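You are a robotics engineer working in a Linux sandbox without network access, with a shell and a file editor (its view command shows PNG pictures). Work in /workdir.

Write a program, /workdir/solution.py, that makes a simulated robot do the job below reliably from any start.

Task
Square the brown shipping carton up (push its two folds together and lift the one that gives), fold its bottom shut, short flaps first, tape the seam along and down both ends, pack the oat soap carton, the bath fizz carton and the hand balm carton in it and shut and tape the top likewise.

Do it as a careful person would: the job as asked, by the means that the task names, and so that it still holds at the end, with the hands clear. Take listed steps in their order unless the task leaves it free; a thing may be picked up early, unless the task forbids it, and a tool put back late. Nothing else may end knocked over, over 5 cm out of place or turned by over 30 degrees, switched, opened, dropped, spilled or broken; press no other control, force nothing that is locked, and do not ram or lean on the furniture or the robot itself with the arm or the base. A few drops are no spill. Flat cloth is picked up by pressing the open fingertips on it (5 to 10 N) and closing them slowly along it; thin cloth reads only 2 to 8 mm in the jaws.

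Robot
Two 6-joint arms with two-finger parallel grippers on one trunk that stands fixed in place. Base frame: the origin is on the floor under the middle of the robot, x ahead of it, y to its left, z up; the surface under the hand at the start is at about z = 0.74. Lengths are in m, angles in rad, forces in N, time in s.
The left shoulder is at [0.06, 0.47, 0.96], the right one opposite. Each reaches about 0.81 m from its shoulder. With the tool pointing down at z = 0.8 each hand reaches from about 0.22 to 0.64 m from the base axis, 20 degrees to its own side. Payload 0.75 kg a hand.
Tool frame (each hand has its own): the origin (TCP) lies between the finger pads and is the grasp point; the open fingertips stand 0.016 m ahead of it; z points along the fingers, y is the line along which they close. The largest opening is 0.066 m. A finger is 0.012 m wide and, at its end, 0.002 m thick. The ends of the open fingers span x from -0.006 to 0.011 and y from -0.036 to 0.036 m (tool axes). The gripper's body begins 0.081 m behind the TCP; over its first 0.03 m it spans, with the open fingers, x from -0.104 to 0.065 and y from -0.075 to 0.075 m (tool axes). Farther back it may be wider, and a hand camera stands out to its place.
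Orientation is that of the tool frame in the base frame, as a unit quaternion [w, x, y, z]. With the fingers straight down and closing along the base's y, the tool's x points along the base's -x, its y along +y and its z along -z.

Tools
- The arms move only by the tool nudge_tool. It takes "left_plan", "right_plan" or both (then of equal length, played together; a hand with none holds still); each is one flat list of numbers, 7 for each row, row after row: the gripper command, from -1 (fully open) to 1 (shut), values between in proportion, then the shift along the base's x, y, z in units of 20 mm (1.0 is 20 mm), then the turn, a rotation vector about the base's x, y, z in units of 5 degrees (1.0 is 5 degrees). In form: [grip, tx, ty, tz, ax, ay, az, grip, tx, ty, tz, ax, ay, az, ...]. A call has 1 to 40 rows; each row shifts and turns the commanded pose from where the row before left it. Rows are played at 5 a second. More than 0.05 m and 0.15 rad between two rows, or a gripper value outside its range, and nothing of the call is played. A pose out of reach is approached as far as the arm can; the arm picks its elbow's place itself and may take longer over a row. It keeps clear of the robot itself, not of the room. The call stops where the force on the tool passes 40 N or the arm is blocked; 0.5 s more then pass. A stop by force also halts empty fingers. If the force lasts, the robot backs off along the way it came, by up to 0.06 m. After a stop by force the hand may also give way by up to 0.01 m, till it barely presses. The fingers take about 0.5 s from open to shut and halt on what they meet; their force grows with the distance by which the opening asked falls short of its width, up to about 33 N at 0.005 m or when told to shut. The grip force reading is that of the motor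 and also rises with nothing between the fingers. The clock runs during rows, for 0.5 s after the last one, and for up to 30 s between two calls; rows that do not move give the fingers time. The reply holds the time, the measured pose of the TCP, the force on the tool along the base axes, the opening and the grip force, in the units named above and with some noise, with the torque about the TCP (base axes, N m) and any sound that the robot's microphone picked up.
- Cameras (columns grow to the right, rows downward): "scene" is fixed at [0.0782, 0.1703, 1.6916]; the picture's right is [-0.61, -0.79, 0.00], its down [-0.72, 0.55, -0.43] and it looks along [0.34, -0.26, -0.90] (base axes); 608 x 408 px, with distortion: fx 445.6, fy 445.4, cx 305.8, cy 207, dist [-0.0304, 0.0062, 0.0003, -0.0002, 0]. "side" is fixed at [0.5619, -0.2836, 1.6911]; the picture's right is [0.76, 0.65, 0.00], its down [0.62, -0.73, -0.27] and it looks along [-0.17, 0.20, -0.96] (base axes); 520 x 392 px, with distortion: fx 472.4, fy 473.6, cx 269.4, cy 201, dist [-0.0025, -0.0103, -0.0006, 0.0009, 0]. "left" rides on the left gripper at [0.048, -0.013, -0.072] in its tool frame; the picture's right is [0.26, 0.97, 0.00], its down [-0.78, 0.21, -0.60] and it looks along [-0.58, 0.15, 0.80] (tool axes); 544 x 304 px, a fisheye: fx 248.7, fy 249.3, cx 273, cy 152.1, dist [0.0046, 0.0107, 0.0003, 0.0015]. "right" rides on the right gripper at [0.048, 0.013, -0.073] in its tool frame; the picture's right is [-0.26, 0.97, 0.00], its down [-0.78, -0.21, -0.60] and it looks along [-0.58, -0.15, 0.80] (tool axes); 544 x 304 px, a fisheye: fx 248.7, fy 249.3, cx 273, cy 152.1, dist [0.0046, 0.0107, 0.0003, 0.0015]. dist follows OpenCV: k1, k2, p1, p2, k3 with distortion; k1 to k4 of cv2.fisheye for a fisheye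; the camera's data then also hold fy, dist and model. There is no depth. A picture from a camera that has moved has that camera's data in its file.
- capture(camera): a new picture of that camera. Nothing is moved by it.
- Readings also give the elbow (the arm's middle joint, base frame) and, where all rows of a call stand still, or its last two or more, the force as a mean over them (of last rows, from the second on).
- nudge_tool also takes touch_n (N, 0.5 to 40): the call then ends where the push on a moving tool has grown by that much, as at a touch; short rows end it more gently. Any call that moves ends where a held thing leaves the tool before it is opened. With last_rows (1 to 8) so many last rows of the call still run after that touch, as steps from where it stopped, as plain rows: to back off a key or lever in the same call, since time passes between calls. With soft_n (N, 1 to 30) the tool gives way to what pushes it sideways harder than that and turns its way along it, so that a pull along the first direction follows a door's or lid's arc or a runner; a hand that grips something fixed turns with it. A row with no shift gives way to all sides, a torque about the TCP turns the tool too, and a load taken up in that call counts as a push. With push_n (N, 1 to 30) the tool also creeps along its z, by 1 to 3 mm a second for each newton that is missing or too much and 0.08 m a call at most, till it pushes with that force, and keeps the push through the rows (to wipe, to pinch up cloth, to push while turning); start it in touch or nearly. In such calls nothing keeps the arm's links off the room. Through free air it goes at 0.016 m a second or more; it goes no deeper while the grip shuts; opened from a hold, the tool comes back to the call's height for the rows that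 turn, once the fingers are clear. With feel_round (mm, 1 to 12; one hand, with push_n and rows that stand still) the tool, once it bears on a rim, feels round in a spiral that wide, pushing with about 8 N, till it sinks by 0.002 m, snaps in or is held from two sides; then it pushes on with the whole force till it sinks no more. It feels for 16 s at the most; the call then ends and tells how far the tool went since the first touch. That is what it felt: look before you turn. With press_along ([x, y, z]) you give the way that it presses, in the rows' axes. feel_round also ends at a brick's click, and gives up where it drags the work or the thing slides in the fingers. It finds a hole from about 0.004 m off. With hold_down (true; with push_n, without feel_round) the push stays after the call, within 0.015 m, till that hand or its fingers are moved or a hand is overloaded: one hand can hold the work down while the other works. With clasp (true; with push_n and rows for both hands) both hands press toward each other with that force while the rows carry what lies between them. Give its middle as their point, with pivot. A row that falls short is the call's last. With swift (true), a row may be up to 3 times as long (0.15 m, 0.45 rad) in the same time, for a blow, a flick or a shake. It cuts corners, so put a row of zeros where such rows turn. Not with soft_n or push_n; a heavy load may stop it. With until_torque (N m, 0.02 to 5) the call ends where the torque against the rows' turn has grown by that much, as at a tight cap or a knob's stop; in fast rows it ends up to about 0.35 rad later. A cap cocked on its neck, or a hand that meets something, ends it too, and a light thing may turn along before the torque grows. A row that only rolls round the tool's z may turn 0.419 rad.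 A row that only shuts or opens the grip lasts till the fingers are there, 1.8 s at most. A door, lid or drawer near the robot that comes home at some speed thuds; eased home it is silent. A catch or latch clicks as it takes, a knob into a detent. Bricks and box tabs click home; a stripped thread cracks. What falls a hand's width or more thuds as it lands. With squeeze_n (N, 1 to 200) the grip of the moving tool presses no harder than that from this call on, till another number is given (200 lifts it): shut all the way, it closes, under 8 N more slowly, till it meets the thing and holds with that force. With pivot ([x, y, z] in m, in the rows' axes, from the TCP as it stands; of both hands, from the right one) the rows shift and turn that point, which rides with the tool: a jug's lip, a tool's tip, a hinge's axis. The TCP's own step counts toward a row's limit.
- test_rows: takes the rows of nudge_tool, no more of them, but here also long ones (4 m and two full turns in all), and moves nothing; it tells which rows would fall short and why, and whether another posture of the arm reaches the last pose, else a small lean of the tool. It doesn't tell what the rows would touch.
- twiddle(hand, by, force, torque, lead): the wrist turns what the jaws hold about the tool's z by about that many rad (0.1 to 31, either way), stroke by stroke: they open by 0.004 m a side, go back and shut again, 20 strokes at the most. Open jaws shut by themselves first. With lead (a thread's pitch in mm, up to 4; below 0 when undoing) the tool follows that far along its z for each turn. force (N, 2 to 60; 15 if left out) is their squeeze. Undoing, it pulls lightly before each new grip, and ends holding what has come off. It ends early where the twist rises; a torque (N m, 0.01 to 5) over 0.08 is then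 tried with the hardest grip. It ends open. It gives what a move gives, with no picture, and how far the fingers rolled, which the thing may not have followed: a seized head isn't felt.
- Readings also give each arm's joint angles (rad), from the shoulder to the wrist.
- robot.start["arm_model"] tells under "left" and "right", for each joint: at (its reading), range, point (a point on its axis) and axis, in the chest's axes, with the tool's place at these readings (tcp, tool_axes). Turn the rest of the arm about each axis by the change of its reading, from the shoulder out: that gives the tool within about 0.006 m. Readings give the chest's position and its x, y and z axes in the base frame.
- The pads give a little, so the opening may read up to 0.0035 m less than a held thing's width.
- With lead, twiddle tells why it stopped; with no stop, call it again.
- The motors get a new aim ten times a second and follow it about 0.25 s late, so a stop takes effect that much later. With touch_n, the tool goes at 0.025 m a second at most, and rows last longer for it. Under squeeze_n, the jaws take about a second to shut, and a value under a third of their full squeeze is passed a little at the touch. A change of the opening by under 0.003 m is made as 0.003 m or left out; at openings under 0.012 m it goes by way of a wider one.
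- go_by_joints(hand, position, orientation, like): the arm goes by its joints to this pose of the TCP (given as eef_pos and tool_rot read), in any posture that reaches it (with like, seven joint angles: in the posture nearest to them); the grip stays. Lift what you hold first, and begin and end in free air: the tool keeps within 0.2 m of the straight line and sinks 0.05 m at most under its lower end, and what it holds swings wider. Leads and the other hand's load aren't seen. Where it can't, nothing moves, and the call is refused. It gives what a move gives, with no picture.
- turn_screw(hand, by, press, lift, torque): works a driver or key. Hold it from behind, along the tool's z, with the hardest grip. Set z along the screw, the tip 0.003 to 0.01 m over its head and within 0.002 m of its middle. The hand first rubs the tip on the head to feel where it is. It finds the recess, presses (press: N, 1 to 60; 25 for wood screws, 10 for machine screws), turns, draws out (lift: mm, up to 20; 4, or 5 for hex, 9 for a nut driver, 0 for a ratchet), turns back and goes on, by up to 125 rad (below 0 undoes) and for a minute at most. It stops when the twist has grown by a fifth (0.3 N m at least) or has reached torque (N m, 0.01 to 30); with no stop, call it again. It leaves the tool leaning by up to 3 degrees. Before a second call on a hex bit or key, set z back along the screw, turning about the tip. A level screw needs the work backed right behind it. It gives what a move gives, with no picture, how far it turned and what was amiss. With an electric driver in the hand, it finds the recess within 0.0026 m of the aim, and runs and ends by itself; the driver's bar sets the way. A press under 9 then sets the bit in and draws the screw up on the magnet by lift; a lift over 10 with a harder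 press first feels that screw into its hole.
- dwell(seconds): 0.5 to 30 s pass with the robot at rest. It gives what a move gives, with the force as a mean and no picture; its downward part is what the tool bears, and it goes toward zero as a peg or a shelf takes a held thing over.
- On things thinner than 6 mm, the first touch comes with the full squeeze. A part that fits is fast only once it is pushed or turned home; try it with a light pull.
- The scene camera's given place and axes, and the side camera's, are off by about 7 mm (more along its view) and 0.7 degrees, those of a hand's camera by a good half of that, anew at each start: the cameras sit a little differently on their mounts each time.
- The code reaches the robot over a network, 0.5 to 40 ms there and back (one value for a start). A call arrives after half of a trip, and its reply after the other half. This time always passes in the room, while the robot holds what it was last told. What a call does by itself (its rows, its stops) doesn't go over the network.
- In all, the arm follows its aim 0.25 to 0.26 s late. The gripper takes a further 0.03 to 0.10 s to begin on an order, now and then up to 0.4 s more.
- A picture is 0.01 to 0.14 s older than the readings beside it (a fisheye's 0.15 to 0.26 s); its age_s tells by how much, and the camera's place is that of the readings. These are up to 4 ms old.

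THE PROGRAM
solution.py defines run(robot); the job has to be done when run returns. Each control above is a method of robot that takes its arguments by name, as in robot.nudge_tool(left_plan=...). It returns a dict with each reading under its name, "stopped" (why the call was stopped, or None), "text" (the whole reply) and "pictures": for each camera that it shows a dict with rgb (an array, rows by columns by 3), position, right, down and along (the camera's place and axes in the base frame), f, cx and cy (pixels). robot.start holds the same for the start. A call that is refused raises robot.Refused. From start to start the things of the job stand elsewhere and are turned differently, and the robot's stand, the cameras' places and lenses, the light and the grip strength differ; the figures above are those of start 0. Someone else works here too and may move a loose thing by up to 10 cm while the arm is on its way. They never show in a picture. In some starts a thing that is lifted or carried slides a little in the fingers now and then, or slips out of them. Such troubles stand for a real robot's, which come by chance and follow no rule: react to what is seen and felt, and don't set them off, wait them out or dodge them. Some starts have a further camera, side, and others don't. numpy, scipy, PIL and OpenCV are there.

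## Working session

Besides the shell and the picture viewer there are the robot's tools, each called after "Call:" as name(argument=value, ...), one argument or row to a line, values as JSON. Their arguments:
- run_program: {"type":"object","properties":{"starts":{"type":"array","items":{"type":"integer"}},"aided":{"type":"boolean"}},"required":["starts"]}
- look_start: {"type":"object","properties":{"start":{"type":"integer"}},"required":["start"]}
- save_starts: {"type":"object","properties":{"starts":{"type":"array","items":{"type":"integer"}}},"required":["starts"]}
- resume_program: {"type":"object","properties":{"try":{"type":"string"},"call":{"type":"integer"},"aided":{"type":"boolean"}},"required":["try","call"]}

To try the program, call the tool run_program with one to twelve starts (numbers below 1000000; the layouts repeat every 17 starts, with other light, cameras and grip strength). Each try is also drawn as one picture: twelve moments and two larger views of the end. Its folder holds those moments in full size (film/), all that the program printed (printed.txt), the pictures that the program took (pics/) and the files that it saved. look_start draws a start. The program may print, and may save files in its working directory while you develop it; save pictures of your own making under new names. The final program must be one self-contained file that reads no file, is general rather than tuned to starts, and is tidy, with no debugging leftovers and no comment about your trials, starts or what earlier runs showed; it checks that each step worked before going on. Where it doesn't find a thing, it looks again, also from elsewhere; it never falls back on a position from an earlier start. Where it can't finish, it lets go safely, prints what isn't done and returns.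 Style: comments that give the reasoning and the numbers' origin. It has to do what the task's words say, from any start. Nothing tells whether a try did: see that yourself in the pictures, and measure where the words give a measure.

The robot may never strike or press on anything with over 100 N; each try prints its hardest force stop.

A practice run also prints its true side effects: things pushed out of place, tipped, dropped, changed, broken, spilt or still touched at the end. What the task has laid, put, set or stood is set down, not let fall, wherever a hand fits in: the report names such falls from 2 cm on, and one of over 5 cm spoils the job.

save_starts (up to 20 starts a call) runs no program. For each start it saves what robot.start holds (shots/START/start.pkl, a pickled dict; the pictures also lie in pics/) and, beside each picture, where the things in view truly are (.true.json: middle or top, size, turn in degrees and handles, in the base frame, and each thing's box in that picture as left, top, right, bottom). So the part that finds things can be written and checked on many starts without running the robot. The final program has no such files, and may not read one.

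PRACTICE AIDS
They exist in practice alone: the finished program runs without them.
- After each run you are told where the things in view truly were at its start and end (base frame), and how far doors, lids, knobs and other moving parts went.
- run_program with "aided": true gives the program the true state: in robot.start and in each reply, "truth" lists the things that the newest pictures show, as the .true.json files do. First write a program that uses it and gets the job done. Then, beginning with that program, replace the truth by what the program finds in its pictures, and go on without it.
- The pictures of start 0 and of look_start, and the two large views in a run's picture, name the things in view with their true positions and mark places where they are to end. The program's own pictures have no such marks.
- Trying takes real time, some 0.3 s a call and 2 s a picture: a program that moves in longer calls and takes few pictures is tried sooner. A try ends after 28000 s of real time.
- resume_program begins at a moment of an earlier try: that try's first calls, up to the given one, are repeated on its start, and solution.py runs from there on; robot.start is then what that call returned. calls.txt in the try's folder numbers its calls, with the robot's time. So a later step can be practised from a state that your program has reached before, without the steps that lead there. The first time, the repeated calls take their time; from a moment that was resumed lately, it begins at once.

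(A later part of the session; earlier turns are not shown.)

```bash
cd /workdir; ls; cat src/66_taping.py
```

```text
build.py
dev
fm
lg
mont.py
pics
runs
sf
shots
solution.py
src
st
start0
t0.py
t1.py
v
vv
# ======================================================================================
# The tape gun. Gripped at the front of its handle, it swings down between the pads until
# the handle meets the hand's bracket. So it stands upright under a slanting hand.
# ======================================================================================

def gun_grip(droop, along=0.0, across=0.0, deeper=0.0):
    """The gun's frame in the tool's axes, by its droop in degrees and its shift in the fingers."""
    R = Ry(-droop * DEG) @ Rx(np.pi)
    return Frame(-R @ vec(along - 0.185, HANDLE[1] + across, -0.017 - deeper), R)


FLAT, DROOP = 3, 49  # degrees: as the gun is picked up, and at the stop
HANGING = gun_grip(DROOP)
GUN_POINTS = np.vstack([*(block.skin() for block in gun_blocks(BASE)[1:]), ROLL_RIMS[:, 0]])


def drawing_in(arm, tip):
    """From far out, the shoulder cannot lift the gun straight up. This step brings it within 0.34 m."""
    back = (arm.shoulder - tip) * (1, 1, 0)
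    return unit(back) * np.clip(length(back) - 0.34, 0, 0.16)


def at_the_gun(cell, site, hanging=(DROOP,)):
    """The way in the lying gun's frame, from above down to the grip. On the last part of it the
    gun's nose rests on the table and the gun turns in the fingers."""
    def aim(tilt, droop, up=0.0):
        hand = Frame(up * Z, Ry(tilt * DEG)) @ gun_grip(droop, *hanging[1:]).inverse()
        return Aim(hand.p, hand.R)

    turning = [aim(tilt, FLAT + (hanging[0] - FLAT) * (tilt / 28) ** 1.5, 0.0001 * tilt) for tilt in (28, 21, 14, 7, 0)]
    inward = drawing_in(cell.right, site(*turning[-1].tip)) @ site.R
    return Way(cell.right, [aim(28, hanging[0], 0.06).shifted(inward), *turning], (0, 6, -6, 12, -12), touches=("tape gun",))


def spot_gun(cell):
    near, views = cell.things["tape gun"][0].frame.p, []
    target = near
    for reach in 0.21, 0.3, 0.4, 0.5:
        for _ in range(2):
            views += cell.look(cell.right, target, 0.2 + 0.4 * reach, views)
        gun = find_gun(views, near, reach, GUN_RESTS)
        if gun:
            return cell.note_gun(on_table(*gun.p[:2], gun.yaw, GUN_HEIGHT) if gun.R[2, 2] > 0.5 else gun)
        red = patches(painted(views, "red"), near, reach + 0.1, TABLE + 0.045)
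        target = red[0].mean(0) if red else near
    raise Trouble("cannot find the tape gun")


def take_gun(cell, grip, put_back):
    """Shut the fingers on the handle. Half the full squeeze lets the gun's own weight turn it into `grip`."""
    right = cell.right
    cell.trim(right)
    cell.grip(right, 0, squeeze_n=16)
    if not 0.015 < right.gap < 0.028:
        raise Trouble("the fingers missed the tape gun's handle")
    del cell.things["tape gun"]
    right.cargo, right.held, right.put_back = "tape gun", grip.world(GUN_POINTS), put_back


def hold_gun(cell):
    """See how the gun sits in the hand, and from now on aim with its roller."""
    right, view = cell.right, View(cell, cell.right)
    shape, images = np.vstack([GUN_SHAPE, ROLL_RIMS]), tones([view])
    # First as it usually settles; then as if it had slid along the pads or partly out of them.
    guesses = [(48 + 450 * out, along, 0.002, 0.002 - out) for out in (0, 0.007, 0.013) for along in (0.003, -0.006, 0.012)]
    numbers, found, _ = max((fit(lambda *n: (view.hand @ gun_grip(*n)).world(shape), guess, (2, 0.005, 0.001, 0.004), images, (12, 8, 5, 3))
                             for guess in guesses), key=lambda result: result[1])
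    cell.hanging = numbers if found > 0.33 else guesses[0]
    grip = gun_grip(*cell.hanging)
    right.contact, right.load, right.held = grip.p, (grip(*GUN_MIDDLE), GUN_WEIGHT), grip.world(GUN_POINTS)
    if found <= 0.33 or abs(numbers[0] - DROOP) > 10 or length(numbers[1:]) > 0.018:
        raise Trouble("the tape gun does not sit well in the hand")
    return grip


def fetch_gun(cell):
    right = cell.right
    spot_gun(cell)
    way = at_the_gun(cell, cell.gun)
    grasp = way.aims[-1].but(gap=0.05)
    stance = Stance(cell, cell.gun, replace(way, aims=[grasp.shifted(0.09 * Z), *way.aims[::-1]]))
    still_there(View(cell, right), cell.gun, GUN_SHAPE, "tape gun")
    stance.move({right: grasp.shifted(0.04 * Z)}, rest=2)
    cell.trim(right)
    stance.move({right: grasp}, step=0.005, rest=2, touch_n=A_TOUCH)
    take_gun(cell, HANGING, partial(return_gun, cell))
    cell.home, cell.hanging = cell.home or cell.gun, (DROOP,)
    stance.move({right: way.aims[::-1]}, step=0.008, rest=5)
    cell.grip(right, 0, squeeze_n=200)
    hold_gun(cell)


def leave_gun(cell, site):
    """Let go of the gun, which is some 10 mm over the table. It may have slid in the fingers,
    so the way down ends at the touch."""
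    right = cell.right
    with suppress(Trouble):
        cell.move({right: right.aim.shifted(-0.014 * Z)}, step=0.0015, touch_n=A_TOUCH)
    right.forget_held()
    cell.note_gun(site)
    cell.grip(right, 0.05)
    cell.move({right: right.aim.shifted(0.09 * Z)}, step=0.012)
    spot_gun(cell)


def return_gun(cell):
    """Lay the gun down where it belongs, and see that it lies there."""
    right, way = cell.right, at_the_gun(cell, cell.home, cell.hanging)
    _, style, bend = cell.judge(way, cell.home)
    aims = [aim.within(cell.home, *style) for aim in way.aims]
    cell.travel({cell.left: parked(cell.left), right: (aims[0], bend)})
    cell.trim(right, tries=1)
    cell.move({right: aims[1:3]}, step=0.008, rest=0)
    right.contact, right.load = np.zeros(3), NO_LOAD
    cell.move({right: [*aims[3:-1], aims[-1].shifted(0.01 * Z)]}, step=0.006, rest=2)
    leave_gun(cell, cell.home)
    # Half of the 5 cm and 30 degrees that count as out of place, since the gun is used twice.
    if length(cell.gun(*GUN_MIDDLE) - cell.home(*GUN_MIDDLE)) < 0.024 and abs(wrapped(cell.gun.yaw - cell.home.yaw)) < 14 * DEG:
        cell.home = None


def tidy_gun(cell):
    fetch_gun(cell)
    return_gun(cell)


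def roller_at(u, z, lean=0.0, push=(0, 0), grip=HANGING):
    """The aim that has the roller there, over the seam. The gun leans (degrees) toward -u."""
    hand = Frame(vec(u, 0, z), Ry((90 - lean) * DEG) @ Rx(90 * DEG)) @ grip.inverse()
    return Aim(hand.p, hand.R, 0.0, vec(push[0], 0, push[1]))


# On the far wall the gun leans so far that the roll clears the carton's edge, and the blade
# the tape. They meet at a lean of about 48 degrees, or 54 if the gun gives in the fingers.
LEANING = 60


def taping(cell):
    stages = ((0.17, -0.03, 0), (0.145, -0.05, 0), (0.126, 0.016, 0), (0, 0.016, 0), (-0.1, 0.016, 0), (-0.1, 0.016, 25),
              (-0.1, 0.016, LEANING), (-0.13, -0.05, LEANING), (-0.145, -0.055, 40), (-0.145, 0.03, 30))
    return Way(cell.right, [roller_at(*stage) for stage in stages], touches=("carton", "tape gun"),
               held=HANGING.world(GUN_POINTS), load=(HANGING(*GUN_MIDDLE), GUN_WEIGHT))


def stand_off(cell):
    """Have the gun upright beside the carton. Between lying and upright the hand makes half a
    turn, and the heavy gun is swung best over open table, low down and near the shoulder."""
    right, first = cell.right, taping(cell).aims[0].within(cell.carton.mouth)
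    heading = -10 * DEG  # from the shoulder; any nearer to the carton, the gun's nose would graze it
    R = Rz(heading - np.arctan2(*(first.tip - right.shoulder)[1::-1])) @ first.R
    tip = right.shoulder + 0.37 * Rz(heading) @ X - R @ right.load[0]
    way = Way(right, [Aim(vec(*tip[:2], TABLE + 0.06 - (right.held @ R[2]).min()), R)], touches=(), held=right.held, load=right.load)
    if cell.judge(way, BASE)[0] > 0.5:
        Stance(cell, BASE, way)


def run_tape(cell):
    """Roll the tape up one end wall, along the seam and down the other end wall, and cut it.

    It sticks only where the roller has pressed it with some 5 N; more than that from the side
    pries the jaws open. The left hand weighs the carton down against this force.
    """
    left, right = cell.arms
    stance = Stance(cell, cell.carton.mouth, taping(cell))
    stance.styles[left] = 0, 0
    grip, wall, top = hold_gun(cell), END + ROLLER, CARD / 2 + ROLLER
    pressed = wall - 0.011  # where the roller reads when it presses, as the gun gives in the fingers
    # Under load the gun can only swing away from its stop, toward -v. More than 15 mm beside
    # the seam the tape tears off, so each further strip is aimed a little differently.
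    aside = (0.004, 0.011, 0.004, 0.016, -0.003)[cell.strips[cell.carton.posture] % 5] * Y
    cell.strips[cell.carton.posture] += 1

    def lead(arm, aims, onward=(), bearing=None, step=0.005):
        # A lag is made up for in the `onward` directions alone: tape does not wind back, and a
        # slack loop gets under the blade. Until it is cut, the tape ties the gun to the carton.
        # So the stroke goes on after a hitch, and the pictures tell afterwards how it came out.
        try:
            stance.move({arm: aims}, step=step, turn=(2.5 if arm is right else 5) * DEG, rest=2)
            for direction in onward:
                if arm.miss[:3] @ stance.site.R @ direction > 0.003:
                    cell.trim(arm, tries=1, only=stance.site.R @ direction)
            if bearing is not None:
                cell.bear(arm, stance.site.R @ bearing, tries=2 if bearing is Z else 1)
        except Trouble as trouble:
            if right.held is None:
                raise
            print(f"While taping: {trouble}")
            return False
        return True

    def roll_to(*stages, **options):
        return lead(right, [roller_at(*stage, grip=grip).shifted(aside) for stage in stages], **options)

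    stance.move({right: roller_at(wall + 0.02, -0.052, grip=grip).shifted(aside), left: ASTRIDE.but(push=-20 * Z)}, step=0.005, rest=2)
    cell.trim(right)
    cell.sounds, unloaded = "", right.bias
    roll_to((wall, -0.052), (pressed, -0.048, 0, (-4.8, 0)), bearing=X)
    roll_to((pressed, -0.04, 0, (-4.8, 2)), (pressed, -0.003, 0, (-4.5, 2)), onward=[Z])
    # A roller that presses on a corner jumps off it to either side, so corners are taken lightly.
    # If it still slips back down the wall, it comes down farther in.
    for inset in 0.02, 0.035, 0.05:
        roll_to((wall, top + 0.004, 0, (-2, 2)), onward=[Z])
        right.bias = np.r_[unloaded[:2], right.bias[2:]]  # what the wall took must not carry it too far in
        roll_to((END - inset, top + 0.004, 0, (-1, 0)), onward=[-X, X])
        lead(left, ASTRIDE.but(push=-13 * Z))
        if roll_to((END - inset, top, 0, (-1, -8)), bearing=Z):
            break
    roll_to((0.045, top, 0, (-2, -8)), onward=[-X], bearing=Z)
    if "rip" not in cell.sounds:
        raise Trouble("the tape was not heard to unwind")

    # These 60 mm of tape keep the flaps down, so the left hand can let the gun pass. It has to be
    # back before the roller nears the far end, where the tape's pull would tip the carton.
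    lead(left, [ASTRIDE, ASTRIDE.shifted(0.04 * Z)], step=0.01)
    left.bias = np.zeros(6)
    lead(left, ASIDE, step=0.015)
    roll_to((-0.047, top, 0, (-2, -8)), onward=[-X], bearing=Z)
    lead(left, [PINNING.shifted(0.01 * Z), PINNING, PINNING.but(push=-12 * Z)], bearing=Z, step=0.008)
    roll_to((-0.086, top, 0, (-2, -8)), *((-0.088, top, lean, (0, -7)) for lean in np.linspace(10, LEANING, 6)), bearing=Z)
    roll_to((0.009 - END, top, LEANING, (-1, -7)), onward=[-X])
    z = np.clip(stance.site.local(right.frame(*grip.p))[2], -0.02, top - 0.003)  # lower if it has jumped off
    roll_to((-wall - 0.002, z, LEANING, (-1, 0)), onward=[-X])
    lead(left, PINNING.but(push=-20 * Z))
    z = min(z, -0.002)
    roll_to((-wall - 0.002, z, LEANING, (0, -1)), onward=[-Z])
    roll_to((-pressed, z, LEANING, (6, -1)), bearing=X, step=0.002)
    roll_to((-pressed, -0.041, LEANING, (6, -2)), onward=[-Z])

    # Raising the handle brings the blade down on the taut tape. Any lower on the wall, the
    # roll would meet the carton's edge first; in case it still does, the second try is higher.
    cell.sounds = ""
    for z, lean in itertools.product((-0.043, -0.031), range(53, 28, -3)):
        roll_to((-pressed, z, lean, (3.5, -2)))
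        if "snap" in cell.sounds:
            break
    roll_to((-wall, z, lean), (-0.145, -0.055, min(lean, 43)), (-0.145, 0.06, 30), step=0.012)
    lead(left, [PINNING, PINNING.shifted(0.05 * Z)], step=0.01)
    if "snap" not in cell.sounds:
        raise Trouble("the tape was not heard to be cut")


def tape_holds(cell):
    """Whether stuck tape covers the seam and goes down both end walls."""
    mouth, views = cell.carton.mouth, []
    for cone in 0.35, 0.6, 0.6:  # glare can bleach it from one side
        for arm in cell.arms:
            views += cell.look(arm, mouth(arm.side * 0.07, 0, 0), 0.25, views, mouth.R @ vec(arm.side, 0, 1.1), cone)
        if tape_seen(views, mouth).all():
            return True
    print("The tape does not cover the seam and both ends.")
    return False
```

```bash
cd /workdir; cat src/80_job.py; grep -n "def tape_seen" -A40 src/*.py | head -80; cat dev/tapex.py; cat dev/stub_full.py; cat dev/legs.py
```

```text
# ======================================================================================
# The job
# ======================================================================================

def close(cell):
    """Fold and tape the upper end; or, if its flaps stay down by themselves, inspect the tape."""
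    if cell.carton.flaps.min() > LEVEL and tape_holds(cell):
        return cell.sealed.append(cell.carton.posture)
    bring(cell, closing_needs(cell))
    if cell.carton.flaps[:2].min() < LEVEL and cell.carton.flaps[2:].max() < 15 * DEG:
        tuck(cell)
    fold(cell)
    fetch_gun(cell)
    stand_off(cell)
    run_tape(cell)
    stand_off(cell)
    return_gun(cell)
    locate(cell, cell.carton.but(taped=True))


def steps_left(cell):
    """What is still to do, judged by what was last seen: pairs of a description and a step."""
    carton = cell.carton
    early = carton is None or carton.posture in ("flat", "lying")
    steps = (("finding the things", take_stock, carton is None),
             ("getting the fallen tape gun back", rescue_gun, gun_astray(cell)),
             ("squaring the carton up", square, early and (not carton or carton.posture == "flat" or abs(carton.skew) > 8 * DEG)),
             ("standing it on its top", roll, early),
             ("closing its bottom", close, "bottom up" not in cell.sealed),
             ("turning it over", roll, early or carton.posture != "upright"),
             *((f"packing the {name}", partial(pack, name=name), name not in cell.packed) for name in GOODS),
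             ("closing its top", close, "upright" not in cell.sealed),
             ("putting the tape gun back", tidy_gun, cell.home is not None))
    return [(what, step) for what, step, due in steps if due]


def back_off(cell):
    """Take all force off, draw both hands back and up, and put back what they hold."""
    ways = {}
    for arm in cell.arms:
        arm.bias = np.zeros(6)
        pinching = arm.held is None and arm.gap > arm.aim.gap + 0.003
        here = Aim(arm.tip, arm.frame.R, min(WIDEST, arm.gap + 0.015) if pinching else arm.aim.gap)
        out = np.zeros(3)
        if cell.carton:
            # A hand at a wall's outside leaves it sideways first; any other goes straight up.
            point = cell.carton.frame.local(arm.frame(*arm.contact))
            out = cell.carton.frame.R @ (np.sign(point) * (np.abs(point) > (HALF_LENGTH - 0.004, HALF_WIDTH - 0.004, np.inf)))
        ways[arm] = [here, here.shifted(0.02 * out + 0.005 * Z),
                     here.shifted(0.02 * out + np.clip(TABLE + 0.24 - arm.frame(*arm.contact)[2], 0.005, 0.2) * Z)]
    cell.move(ways, step=0.01)
    for arm in cell.arms:
        if arm.put_back:
            arm.put_back()


def possible_states(cell):
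    """What the carton may look like after a step that went wrong."""
    carton, frame, skew = cell.carton, cell.carton.frame, cell.carton.skew
    if carton.posture in ("flat", "lying"):
        return [carton, Carton(frame), Carton(frame, "bottom up", skew=skew),
                *(Carton(frame, "lying", skew=angle * DEG) for angle in (5, 20, 35, 50, 65))]
    if cell.sealed and carton.posture != "upright":
        return shut_postures(frame)
    flaps = (0, 0, 0, 0), (60, 60, 0, 0), (90, 90, 0, 0), (90, 90, 25, 25), (90, 90, 53, 53)  # let go, long flaps rise to 53
    states = [carton, *(Carton(frame, carton.posture, DEG * vec(*angles), skew) for angles in flaps)]
    return states + shut_states(cell) if cell.strips[carton.posture] else states


def recover(cell):
    back_off(cell)
    if cell.carton:
        locate(cell, *possible_states(cell))
    if cell.home:
        spot_gun(cell)


def attempt(what, step, cell):
    """Whether a step went through. A fit to pictures that show too little ends in a ValueError."""
    try:
        step(cell)
    except (Trouble, ValueError) as trouble:
        print(f"Trouble while {what}: {trouble}")
        return False
    return True


def run(robot):
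    cell, rounds, in_order = Cell(robot), Counter(), True
    # After trouble, the next round goes to finding out how things stand.
    while steps_left(cell) and max(rounds.values(), default=0) < 14:
        what, step = steps_left(cell)[0]
        rounds[what] += 1
        in_order = attempt(what, step if in_order else recover, cell)
    for _ in range(3):
        in_order = in_order or attempt("letting go", back_off, cell)
        in_order = in_order and attempt("clearing the hands", lambda cell: cell.park(*cell.arms), cell)
        if in_order:
            break
    undone = [what for what, _ in steps_left(cell)]
    print("Not done: " + "; ".join(undone) if undone else "The carton is packed and taped shut.")
src/50_things.py:124:def tape_seen(views, end):
src/50_things.py-125-    """For spots along the seam of that end of the carton, and 30 mm down both end walls: whether
src/50_things.py-126-    any view shows stuck tape there. It is a deeper orange than the card on either side of it."""
src/50_things.py-127-    def shows(view, spot, normal):
src/50_things.py-128-        across = end.world(spot + np.outer((-0.008, 0, 0.008, -0.05, -0.042, 0.042, 0.05), Y))
src/50_things.py-129-        (warmth,), (valid,) = view.read(view.warmth, view.pixels(across)[None])
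src/50_things.py-130-        return (unit(view.eye.p - across[1]) @ end.R @ normal > 0.15 and valid[:3].all() and valid[3:].any()
src/50_things.py-131-                and np.median(warmth[:3]) - np.median(warmth[3:][valid[3:]]) > 0.2)
src/50_things.py-132-
src/50_things.py-133-    spots = [(vec(side * END, 0, -down), side * X) for side in (-1, 1) for down in (0.01, 0.02, 0.03)]
src/50_things.py-134-    spots += [(vec(u, 0, CARD / 2), Z) for u in np.linspace(-0.1, 0.1, 11)]
src/50_things.py-135-    return np.array([any(shows(view, *spot) for view in views) for spot in spots])
src/50_things.py-136-
src/50_things.py-137-
src/50_things.py-138-# The goods: name, colour of the pack, size. They lie on a board 8 mm thick.
src/50_things.py-139-GOODS = {"oat soap carton": ("yellow", vec(0.086, 0.052, 0.032)),
src/50_things.py-140-         "bath fizz carton": ("purple", vec(0.104, 0.048, 0.040)),
src/50_things.py-141-         "hand balm carton": ("teal", vec(0.128, 0.038, 0.034))}
src/50_things.py-142-BOARD = vec(0.18, 0.24, 0.008)
src/50_things.py-143-
src/50_things.py-144-
src/50_things.py-145-def find_good(views, name, near, reach, floor=TABLE, behind=()):
src/50_things.py-146-    """A pack as a block with its long side along x, or None. It may have tipped on its side.
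src/50_things.py-147-
src/50_things.py-148-    The first guesses come from patches of its colour, and also from edges alone, as strong
src/50_things.py-149-    light can bleach its top. The colour of its sides then tells it from other things.
src/50_things.py-150-    """
src/50_things.py-151-    colour, size = GOODS[name]
src/50_things.py-152-    images, results = painted(views, colour), []
src/50_things.py-153-    coloured = patches(images, near, reach, floor + 0.02)[:2]
src/50_things.py-154-    for sides, odds in (size, 0.08), (size[[0, 2, 1]], 0):
src/50_things.py-155-        def fitted(guess, images, reaches):
src/50_things.py-156-            return fit(lambda *n: on_table(*n).world(cuboid(sides)), guess, (0.02, 0.02, 20 * DEG, 0.004), images, reaches, behind)
src/50_things.py-157-
src/50_things.py-158-        height = floor - TABLE + sides[2] / 2
src/50_things.py-159-        guesses = [fitted((*place, height), tones(views), (8, 5))[0] for place
src/50_things.py-160-                   in likely_places(cuboid(sides, height * Z), views, near, reach, np.arange(0, 180, 4) * DEG, 6)]
src/50_things.py-161-        for patch, turn in itertools.product(coloured, (0, 35 * DEG, -35 * DEG)):
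src/50_things.py-162-            middle = patch.mean(0)
src/50_things.py-163-            along = np.linalg.svd(patch - middle, full_matrices=False)[2][0]
src/50_things.py-164-            guesses.append(fitted((*middle[:2], np.arctan2(along[1], along[0]) + turn, height), images, (20, 12, 8, 5, 3))[0])
"""dev: tape from a mark after fetch_gun, then measure the legs"""
import sys; sys.path.insert(0,'/workdir/dev')
from hooks import *
def leg_lengths(views,end):
    o=[]
    for side in 1,-1:
        best=None
        for v in views:
            c=unit(v.eye.p-end(side*END,0,-.03))@end.R@(side*X)
            downs=np.arange(0.004,0.1,.002); P=np.array([[end(side*END,y,-d) for y in (-.008,0,.008,-.05,-.042,.042,.05)] for d in downs])
            w,ok=v.read(v.warmth,v.pixels(P))
            if c>.2 and ok[:22,:3].all() and ok[:22,3:].any(1).all() and (best is None or c>best[0]):
                on=''.join('?' if not(k[3:].any() and k[:3].all()) else '#' if np.median(a[:3])-np.median(a[3:][k[3:]])>.15 else '.' for a,k in zip(w,ok))
                best=(c,on,v.n)
        o.append(f'{"near" if side>0 else "far "} {best[1]} c{best[0]:.2f} v{best[2]}' if best else '  ?')
    return '\n'.join(o)
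def step(cell):
    prog.stand_off(cell)
    try: prog.run_tape(cell)
    except Trouble as e: print('T',e)
    prog.stand_off(cell)
    try: prog.hold_gun(cell)
    except Trouble as e: print('T',e)
    print('grip after',f(np.r_[cell.hanging[0],np.array(cell.hanging[1:])*1e3],1))
    prog.return_gun(cell); before=cell.carton.frame; prog.locate(cell,cell.carton.but(taped=True)); print('moved',f(before.local(cell.carton.frame.p)[:2]*1e3),f(wrapped(cell.carton.frame.yaw-before.yaw)/DEG))
    mouth,views=cell.carton.mouth,[]
    for _ in range(2):
        for arm in cell.arms: views+=cell.look(arm,mouth(arm.side*.1,0,-.02),.22,views,mouth.R@vec(arm.side,0,.8),.3)
    print(leg_lengths(views,mouth))
def tape(robot,run,name,**k):
    cell=resume(robot,run,name); go(robot,cell,first=step,stop=lambda what,*a: what!='first',patience=0,**k)
import sys; sys.path.insert(0,'/workdir/dev')
from hooks import *
def run(robot): go(robot,goods=1,patience=3)
exec(open('/workdir/dev/ld.py').read())
import re
def legs(views,end):
    """how far down each end wall tape shows, from the squarest view"""
    o=[]
    for side in 1,-1:
        best=None
        for v in views:
            c=unit(v.eye.p-end(side*END,0,-.03))@end.R@(side*X)
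            downs=np.arange(0.004,0.1,.002); P=np.array([[end(side*END,y,-d) for y in (-.008,0,.008,-.05,-.042,.042,.05)] for d in downs])
            w,ok=v.read(v.warmth,v.pixels(P))
            if c>.2 and ok[:22,:3].all() and ok[:22,3:].any(1).all() and (best is None or c>best[0]):
                on=np.array([np.median(a[:3])-np.median(a[3:][k[3:]])>.15 if k[3:].any() and k[:3].all() else False for a,k in zip(w,ok)])
                on[:2]=True; best=(c,downs[np.argmin(on)] if not on.all() else .1)
        o.append(f'{best[1]*1e3:3.0f}(c{best[0]:.2f})' if best else '  ?')
    return o
if __name__=='__main__':
  for d in [d for r in sys.argv[1:] for d in rundirs(r)]:
    L=open(d+'/log.txt').read().split('\n'); mark=None
    for i,l in enumerate(L):
        if l.startswith('MARK'): mark=l.split()[1]
        if l.startswith('DID run_tape'):
            j=max(k for k in range(i) if L[k].startswith('   grip'))
            seg=[x for x in L[j:i] if x.startswith('#')]
            snd=' '.join(f"{k}{s[0]}" for k,x in enumerate(seg) for s in re.findall('rip|snap',x))
            n=next(k for k in range(i,len(L)) if L[k].startswith('STEP')); m=L[n-1].split()[1]
            ns=[]
            for x in L[n+1:]:
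                if x.startswith(('STEP','MARK','   ')): break
                c=re.match(r'#(\d+) ca init',x)
                if c: ns.append(int(c.group(1)))
            cell=load(d,m)
            print(d[-12:],cell.carton.posture[:3],legs(views_of(d,ns[0],ns[-1]),cell.carton.mouth) if ns else '',L[j].strip(),len(seg),snd)
```

```bash
cd /workdir; cat src/55_cell.py; wc src/*.py
```

```text
# ======================================================================================
# Knowing where the things are, and choosing where to work
# ======================================================================================

@dataclass(frozen=True)
class Way:
    """The aims that a hand will pass, in the frame of its work. It may take any style among
    the `swivels` and `spins` (see `Aim.within`), and come close to the things it `touches`."""

    arm: Arm
    aims: list
    swivels: tuple = (0,)
    spins: tuple = (0,)
    touches: tuple = ("carton",)
    held: np.ndarray = None  # what it will then carry, as in `Arm`
    load: tuple = NO_LOAD


@dataclass(frozen=True)
class Needs:
    """What a step needs of the carton's site: ways for the hands, and room for `swept` points.
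    The search for a site begins at the `usual` one, which follows from the arms' reach."""

    ways: list
    swept: np.ndarray
    usual: Frame = None


class Cell(Rig):
    """The rig, together with what it knows of the things."""

    def __init__(self, robot):
        super().__init__(robot)
        self.carton = self.gun = None
        self.home = None     # where the gun belongs, from when it is picked up until it is back
        self.hanging = None  # how the gun sits in the right hand (see `gun_grip`)
        self.strips = Counter()  # how many strips of tape were begun, by the carton's posture
        self.sealed, self.packed = [], []  # the postures in which tape was seen to hold; the goods inside

    def note_carton(self, carton):
        self.carton, self.things["carton"] = carton, carton.blocks()

    def note_gun(self, frame):
        self.gun, self.things["tape gun"] = frame, gun_blocks(frame)

    def judge(self, way, site, enough=1.0, floor=-np.inf):
        """The best style for a way at a site: its ease, the style, and the wrist's bend.

        An ease of 1 means 10 degrees short of every joint's end, 15 mm clear of all things, and
        0.8 N m to spare. The search ends at `enough`, and spends no time on what is under `floor`.
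        """
        arm, blocks, best = way.arm, self.blocks(*way.touches), (floor, None, None)
        for style in itertools.product(way.swivels, way.spins):
            aims = [aim.within(site, *style) for aim in way.aims]
            room, bend = arm.best_bend(aims)
            ease = room / (10 * DEG)
            for aim in aims:
                if ease > best[0]:
                    q = arm.solve(aim.tip, aim.R, bend)
                    ease = min(ease, clearance(arm.shape(q, aim.gap, way.held, bare=0.03), blocks) / 0.015,
                               arm.reserve(q, way.load) / 0.8 if way.load[1] else ease)
            if ease > best[0]:
                best = ease, style, bend
            if ease >= enough:
                break
        return best

    def ease(self, needs, site, floor=-np.inf):
        """The least ease among the ways and the swept room of `needs`, up to 1."""
        least = min(1, clearance(site.world(needs.swept), self.blocks("table", "carton")) / 0.015)
        for way in needs.ways:
            if least > floor:
                least = min(least, self.judge(way, site, least, floor)[0])
        return least

    def look(self, arm, target, distance=0.34, unlike=(), side=Z, cone=1.2):
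        """A picture of `target` from a free place near the hand, but away from earlier views.

        The place lies toward `side`, give or take `cone` as much sideways. A hand that holds
        something down stays where it is.
        """
        if arm.busy:
            return [View(self, arm)]

        def cost(aim):
            eye = Frame(aim.tip, aim.R)(*MOUNT[arm.name].p)
            novelty = min([0.15] + [length(eye - view.eye.p) for view in unlike])
            return np.abs(arm.solve(aim.tip, aim.R) - arm.q) @ SWING - 8 * novelty

        neighbour = self.other(arm).cloud()
        gap = WIDEST if arm.held is None else arm.aim.gap
        aims = [looking(arm, target + distance * unit(side + cone * self.random.uniform(-1, 1, 3) * (1, 1, 0)), target,
                        self.random.uniform(-100, 100)).but(gap=gap) for _ in range(400)]
        for aim in sorted(aims, key=cost):
            q = arm.solve(aim.tip, aim.R)
            if arm.comfortable(q):
                points, sight = arm.shape(q, gap, arm.held), np.linspace(aim.tip, target, 8)
                if clearance(points, self.blocks()) > 0.04 and neighbour.query([*points, *sight])[0].min() > 0.05:
                    route = self.route(arm, aim, 1, attempts=40)
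                    if route:
                        self.follow(arm, route, gap)
                        return [View(self, arm)]
        return []


def identify(cell, views, points):
    """Find every thing in the calibrated views, and level the calibration on their heights."""
    carton, found, height = find_carton(views, Carton(on_table(0.4, -0.15, -90 * DEG)), 0.22, 66 * DEG)
    goods = {name: find_good(views, name, vec(0.45, 0.1), 0.4, TABLE + BOARD[2]) for name in GOODS}
    gun = find_gun(views, vec(0.45, -0.5), 0.4)
    missing = [name for name, thing in {"flat carton": found > 0.55, "tape gun": gun, **goods}.items() if not thing]
    if missing:
        raise Trouble("cannot find the " + " and the ".join(missing))
    level = np.mean([height, gun.p[2] - TABLE - GUN_HEIGHT]
                    + [good.frame.p[2] - good.half[2] - TABLE - BOARD[2] for good in goods.values()])
    for arm in cell.arms:
        arm.errors[14] -= level
        arm.aim = arm.aim.shifted(-level * Z)
    for view in views:
        view.place()
    cell.note_carton(carton)
    cell.note_gun(on_table(*gun.p[:2], gun.yaw, GUN_HEIGHT))
    cell.things.update({name: [good] for name, good in goods.items()})
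    cell.things["board"] = [find_board(views, goods.values())]
    cell.things["leaflet"] = [find_leaflet(points - level * Z, cell.random)]


def take_stock(cell):
    """Calibrate the arms and find the things; what is missed is looked for from other places."""
    # Until they are found: room for low things anywhere, and for tall ones at the back.
    cell.things["unknown"] = [Block((0.15, -0.8, 0.7), (1, 0.6, 0.86)), Block((0.55, -0.6, 0.7), (1, 0.2, 1.01))]
    cell.park(*cell.arms)
    views = survey(cell, scatter=0.03 if cell.left.errors.any() else 0.0)
    identify(cell, views, calibrate(cell, views))
    del cell.things["unknown"]


def bottom_confirmed(cell, carton, views):
    """Whether tape shows where this carton would have its bottom. If need be, views of its ends are added."""
    for arm in cell.arms:
        if tape_seen(views, carton.bottom).sum() < 3:
            views += cell.look(arm, carton.bottom(arm.side * END, 0, -0.02), 0.28, views, carton.frame.R @ vec(arm.side, 0, 1), 0.5)
    return tape_seen(views, carton.bottom).sum() >= 3


def locate(cell, *expected):
    """Find the carton, in one of the expected states, with both hands' cameras from ever more places."""
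    # Once the bottom is shut, the outlines do not tell it from the top; its tape does.
    views, by_tape = [], cell.sealed and len({state.posture for state in expected}) > 1
    for reach in 0.06, 0.12, 0.2:
        for arm in cell.arms:
            views += cell.look(arm, expected[0].outline().mean(0), unlike=views)
        if len(views) > 2 or len(expected) == 1:
            for carton, found, _ in sorted((find_carton(views, state, reach) for state in expected), key=lambda result: -result[1]):
                # Hands and tape hide edges. In the end fewer will do, if they bear out the place that was expected.
                enough = 0.45 if reach == 0.2 and apart(carton.frame, expected[0].frame) < 0.015 else 0.55
                if found > enough and (not by_tape or bottom_confirmed(cell, carton, views)):
                    return cell.note_carton(carton)
    raise Trouble("cannot find the carton")


def apart(first, second):
    """About how far a carton's ends move between two frames."""
    return length(first.p - second.p) + HALF_LENGTH * abs(wrapped(first.yaw - second.yaw))


def between(first, second, part):
    return on_table(*(first.p + part * (second.p - first.p))[:2], first.yaw + part * wrapped(second.yaw - first.yaw))


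class Stance:
    """Hands that have gone to the first aims of their ways, and now work in the site's frame."""

    def __init__(self, cell, site, *ways):
        self.cell, self.site, self.styles, self.swept, goals = cell, site, {}, [], {}
        for way in ways:
            ease, style, bend = cell.judge(way, site, enough=1.2)
            if ease <= 0:
                raise Trouble("the hands have no room there")
            aims = [aim.within(site, *style) for aim in way.aims]
            self.styles[way.arm], goals[way.arm] = style, (aims[0], bend)
            self.swept += [way.arm.shape(way.arm.solve(aim.tip, aim.R, bend), aim.gap, way.held) for aim in aims]
        cell.travel({**self.hindrances(), **goals})

    def hindrances(self):
        """Where to send a free hand that has no part in the work but is in its way."""
        return {arm: parked(arm) for arm in self.cell.arms if arm not in self.styles and not arm.busy
                and arm.cloud().query(np.vstack(self.swept), distance_upper_bound=0.06)[0].min() < 0.05}

    def move(self, ways, **options):
        return self.cell.move({arm: [aim.within(self.site, *self.styles[arm]) for aim in listed(way)]
                               for arm, way in ways.items()}, **options)

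    def tip(self, arm):
        return self.site.local(arm.tip)


def stand_by(cell, *ways):
    """Take a stance at the carton and look once more: someone may have moved it meanwhile.

    From so near, the views can confirm its place, but are too narrow to find a new one.
    """
    stance = Stance(cell, cell.carton.frame, *ways)
    views = [View(cell, arm) for arm in stance.styles if arm.held is None]
    views = views or cell.look(cell.left, cell.carton.outline().mean(0), 0.38)
    cell.travel(stance.hindrances())
    carton, found, *_ = fit_carton(views, cell.carton, 0.003)
    if found > 0.42 and apart(stance.site, carton.frame) < 0.007:
        if len(views) > 1:
            cell.note_carton(carton)
            stance.site = carton.frame
        return stance
    locate(cell, cell.carton)
    if apart(stance.site, cell.carton.frame) > 0.015:
        raise Trouble("the carton was not where it had been seen")
    return Stance(cell, cell.carton.frame, *ways)


def still_there(view, frame, shape, name):
    """A thing's frame, refined by a last view from near by; trouble if it has been moved."""
    def frame_at(*numbers):
        return frame @ Frame(vec(*numbers[:3]), Rz(numbers[3]))

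    numbers, found, _ = fit(lambda *n: frame_at(*n).world(shape), np.zeros(4), (0.003, 0.003, 0.001, DEG), tones([view]), (12, 8, 5, 3))
    if found < 0.4 or length(numbers[:3]) > 0.007:
        raise Trouble(f"the {name} was not where it had been seen")
    return frame_at(*numbers)
    10    123    639 src/05_head.py
   142    539   4083 src/10_geometry.py
   466   3050  23736 src/20_arm.py
   170   1212   9609 src/30_camera.py
   192   1354   9867 src/40_vision.py
   249   1959  14197 src/50_things.py
   227   1350  11002 src/55_cell.py
   134    979   6954 src/60_moving.py
   147   1056   8556 src/62_squaring.py
   120    817   6558 src/64_flaps.py
   251   1715  12928 src/66_taping.py
   131    838   6838 src/67_rescue.py
   223   1421  11381 src/68_packing.py
   101    559   4690 src/80_job.py
  2563  16972 131038 total
```

```bash
cd /workdir/dev; ls ../runs | tail -50; timeout 550 python3 legs.py 097 2>&1 | tail -30
```

```text
091_start122
091_start123
091_start124
091_start125
091_start126
091_start127
091_start128
091_start129
092_start118
092_start119
092_start120
092_start121
092_start123
092_start124
092_start127
092_start129
093_start120
094_start120
095_start106
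096_start12
097_start130
097_start131
097_start132
097_start133
097_start134
097_start135
097_start136
097_start137
097_start138
097_start139
097_start140
097_start141
098_start138
099_start138
100_start138
101_start142
101_start143
101_start144
101_start145
101_start146
101_start147
101_start148
101_start149
101_start150
101_start151
101_start152
101_start153
102_start147
103_start141
104_start141
097_start130 bot [' 60(c0.40)', ' 60(c0.60)'] grip [48.8 5.6 0.3 2.3] 32 2r 4r 9r 10r 10r 14r 14r 14r 17r 20r 24r 26r 29s
097_start130 upr ['100(c0.41)', '100(c0.47)'] grip [46.9 5.8 1.6 -0.0] 36 3r 5r 10r 12r 12r 15r 15r 15r 18r 22r 27r 29r 29r 29s 29r 33s
097_start131 bot [' 64(c0.42)', ' 62(c0.46)'] grip [50.6 2.7 1.7 -2.6] 41 2r 4r 9r 11r 11r 14r 14r 14r 17r 20r 21r 22r 26r 28r 38s
097_start131 upr [' 80(c0.35)', '100(c0.50)'] grip [54.1 3.4 1.6 -8.7] 40 3r 5s 5r 5r 6r 11r 11r 14r 14r 14r 17r 17r 22r 25r 27r 37s
097_start132 bot [' 60(c0.40)', ' 42(c0.42)'] grip [51.8 5.1 0.6 -2.3] 34 3r 4r 5r 11r 11r 14r 14r 14r 17r 21r 25r 31s
097_start132 upr ['100(c0.44)', ' 46(c0.51)'] grip [50.1 1.6 1.5 -1.4] 33 1r 3r 8r 10r 10r 13r 13r 13r 16r 21r 25r 30s
097_start133 bot [' 62(c0.39)', ' 44(c0.47)'] grip [48.2 -0.3 1.6 0.8] 32 4r 4r 9r 11r 11r 14r 14r 14r 17r 20r 24r 29s
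097_start133 upr ['100(c0.36)', ' 46(c0.50)'] grip [47.0 2.1 1.5 2.6] 35 3r 4r 4r 12r 12r 15r 15r 15r 18r 22r 27r 29r 32s
097_start134 bot ['  8(c0.28)', ' 64(c0.29)'] grip [48.7 -5.3 1.4 -2.4] 34 2r 4r 9r 11r 11r 14r 14r 14r 18r 18r 22r 26r 28r 31s
097_start135 bot [' 56(c0.36)', ' 76(c0.25)'] grip [51.0 4.6 1.9 -2.8] 34 3r 5r 10r 11r 11r 14r 14r 14r 18r 21r 24r 25r 27r 31s
097_start135 upr [' 92(c0.41)', '100(c0.57)'] grip [49.2 -11.3 1.9 0.9] 36 3r 5r 10r 12r 12r 15r 15r 15r 19r 22r 27r 33s
097_start136 bot [' 56(c0.34)', ' 42(c0.36)'] grip [48.9 4.0 1.0 -1.0] 33 2r 4r 9r 11r 11r 14r 14r 14r 18r 21r 25r 30s
097_start136 upr ['  ?', '  ?'] grip [47.9 5.1 0.9 2.7] 35 2r 4s 4r 4r 6r 12r 12r 16r 16r 16r 19r 22r 27r 29r 32s
097_start137 bot [' 64(c0.43)', ' 40(c0.42)'] grip [51.6 3.1 2.5 -5.1] 40 2r 4r 9r 10r 10r 13r 13r 13r 16r 21r 25r 37s
097_start137 upr ['  ?', '  ?'] grip [48.7 2.6 2.4 1.0] 42 3r 5s 5r 5r 11r 12r 12r 15r 15r 15r 18r 23r 27r 29r 29s 29r 39s
097_start138 bot ['  ?', ' 38(c0.36)'] grip [50.2 1.7 1.6 -2.6] 40 3r 3r 8r 10r 10r 13r 13r 13r 17r 22r 25r 37s
097_start138 upr ['  ?', '  ?'] grip [50.1 2.1 1.7 -3.1] 42 2r 4r 9r 11r 11r 15r 15r 15r 18r 23r 27r 29s 29r 39s
097_start139 bot [' 60(c0.38)', ' 40(c0.69)'] grip [48.5 -6.7 1.2 1.9] 38 3r 3r 8r 10r 10r 13r 13r 13r 16r 19r 23r 35s
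097_start139 upr ['  ?', '  ?'] grip [48.5 1.1 1.2 0.7] 34 3r 5r 5r 12r 12r 15r 15r 15r 18r 21r 26r 31s
097_start140 bot [' 70(c0.39)', ' 40(c0.50)'] grip [47.9 4.0 2.0 1.8] 35 5r 5r 10r 11r 11r 14r 14r 14r 18r 22r 27r 32s
097_start140 upr ['100(c0.42)', '100(c0.55)'] grip [47.9 3.9 2.1 1.7] 35 3r 3s 3r 3s 3r 4s 4r 4r 5r 11r 11r 14r 14r 14r 18r 18r 21r 26r 28r 28s 28r 29r 32s
097_start141 bot [' 62(c0.48)', '  8(c0.48)'] grip [47.1 2.8 1.4 1.9] 42 3r 5r 10r 11r 11r 14r 14r 14r 18r 23r 39s
097_start141 bot ['100(c0.71)', ' 60(c0.47)'] grip [52.5 6.0 1.6 -5.8] 35 3r 5r 10r 12r 12r 15r 15r 15r 18r 23r 27r 29r 32s
097_start141 upr ['  ?', '  ?'] grip [45.8 2.1 1.4 4.1] 33 3r 5r 6r 12r 12r 15r 15r 15r 18r 23r 27r 30s
```

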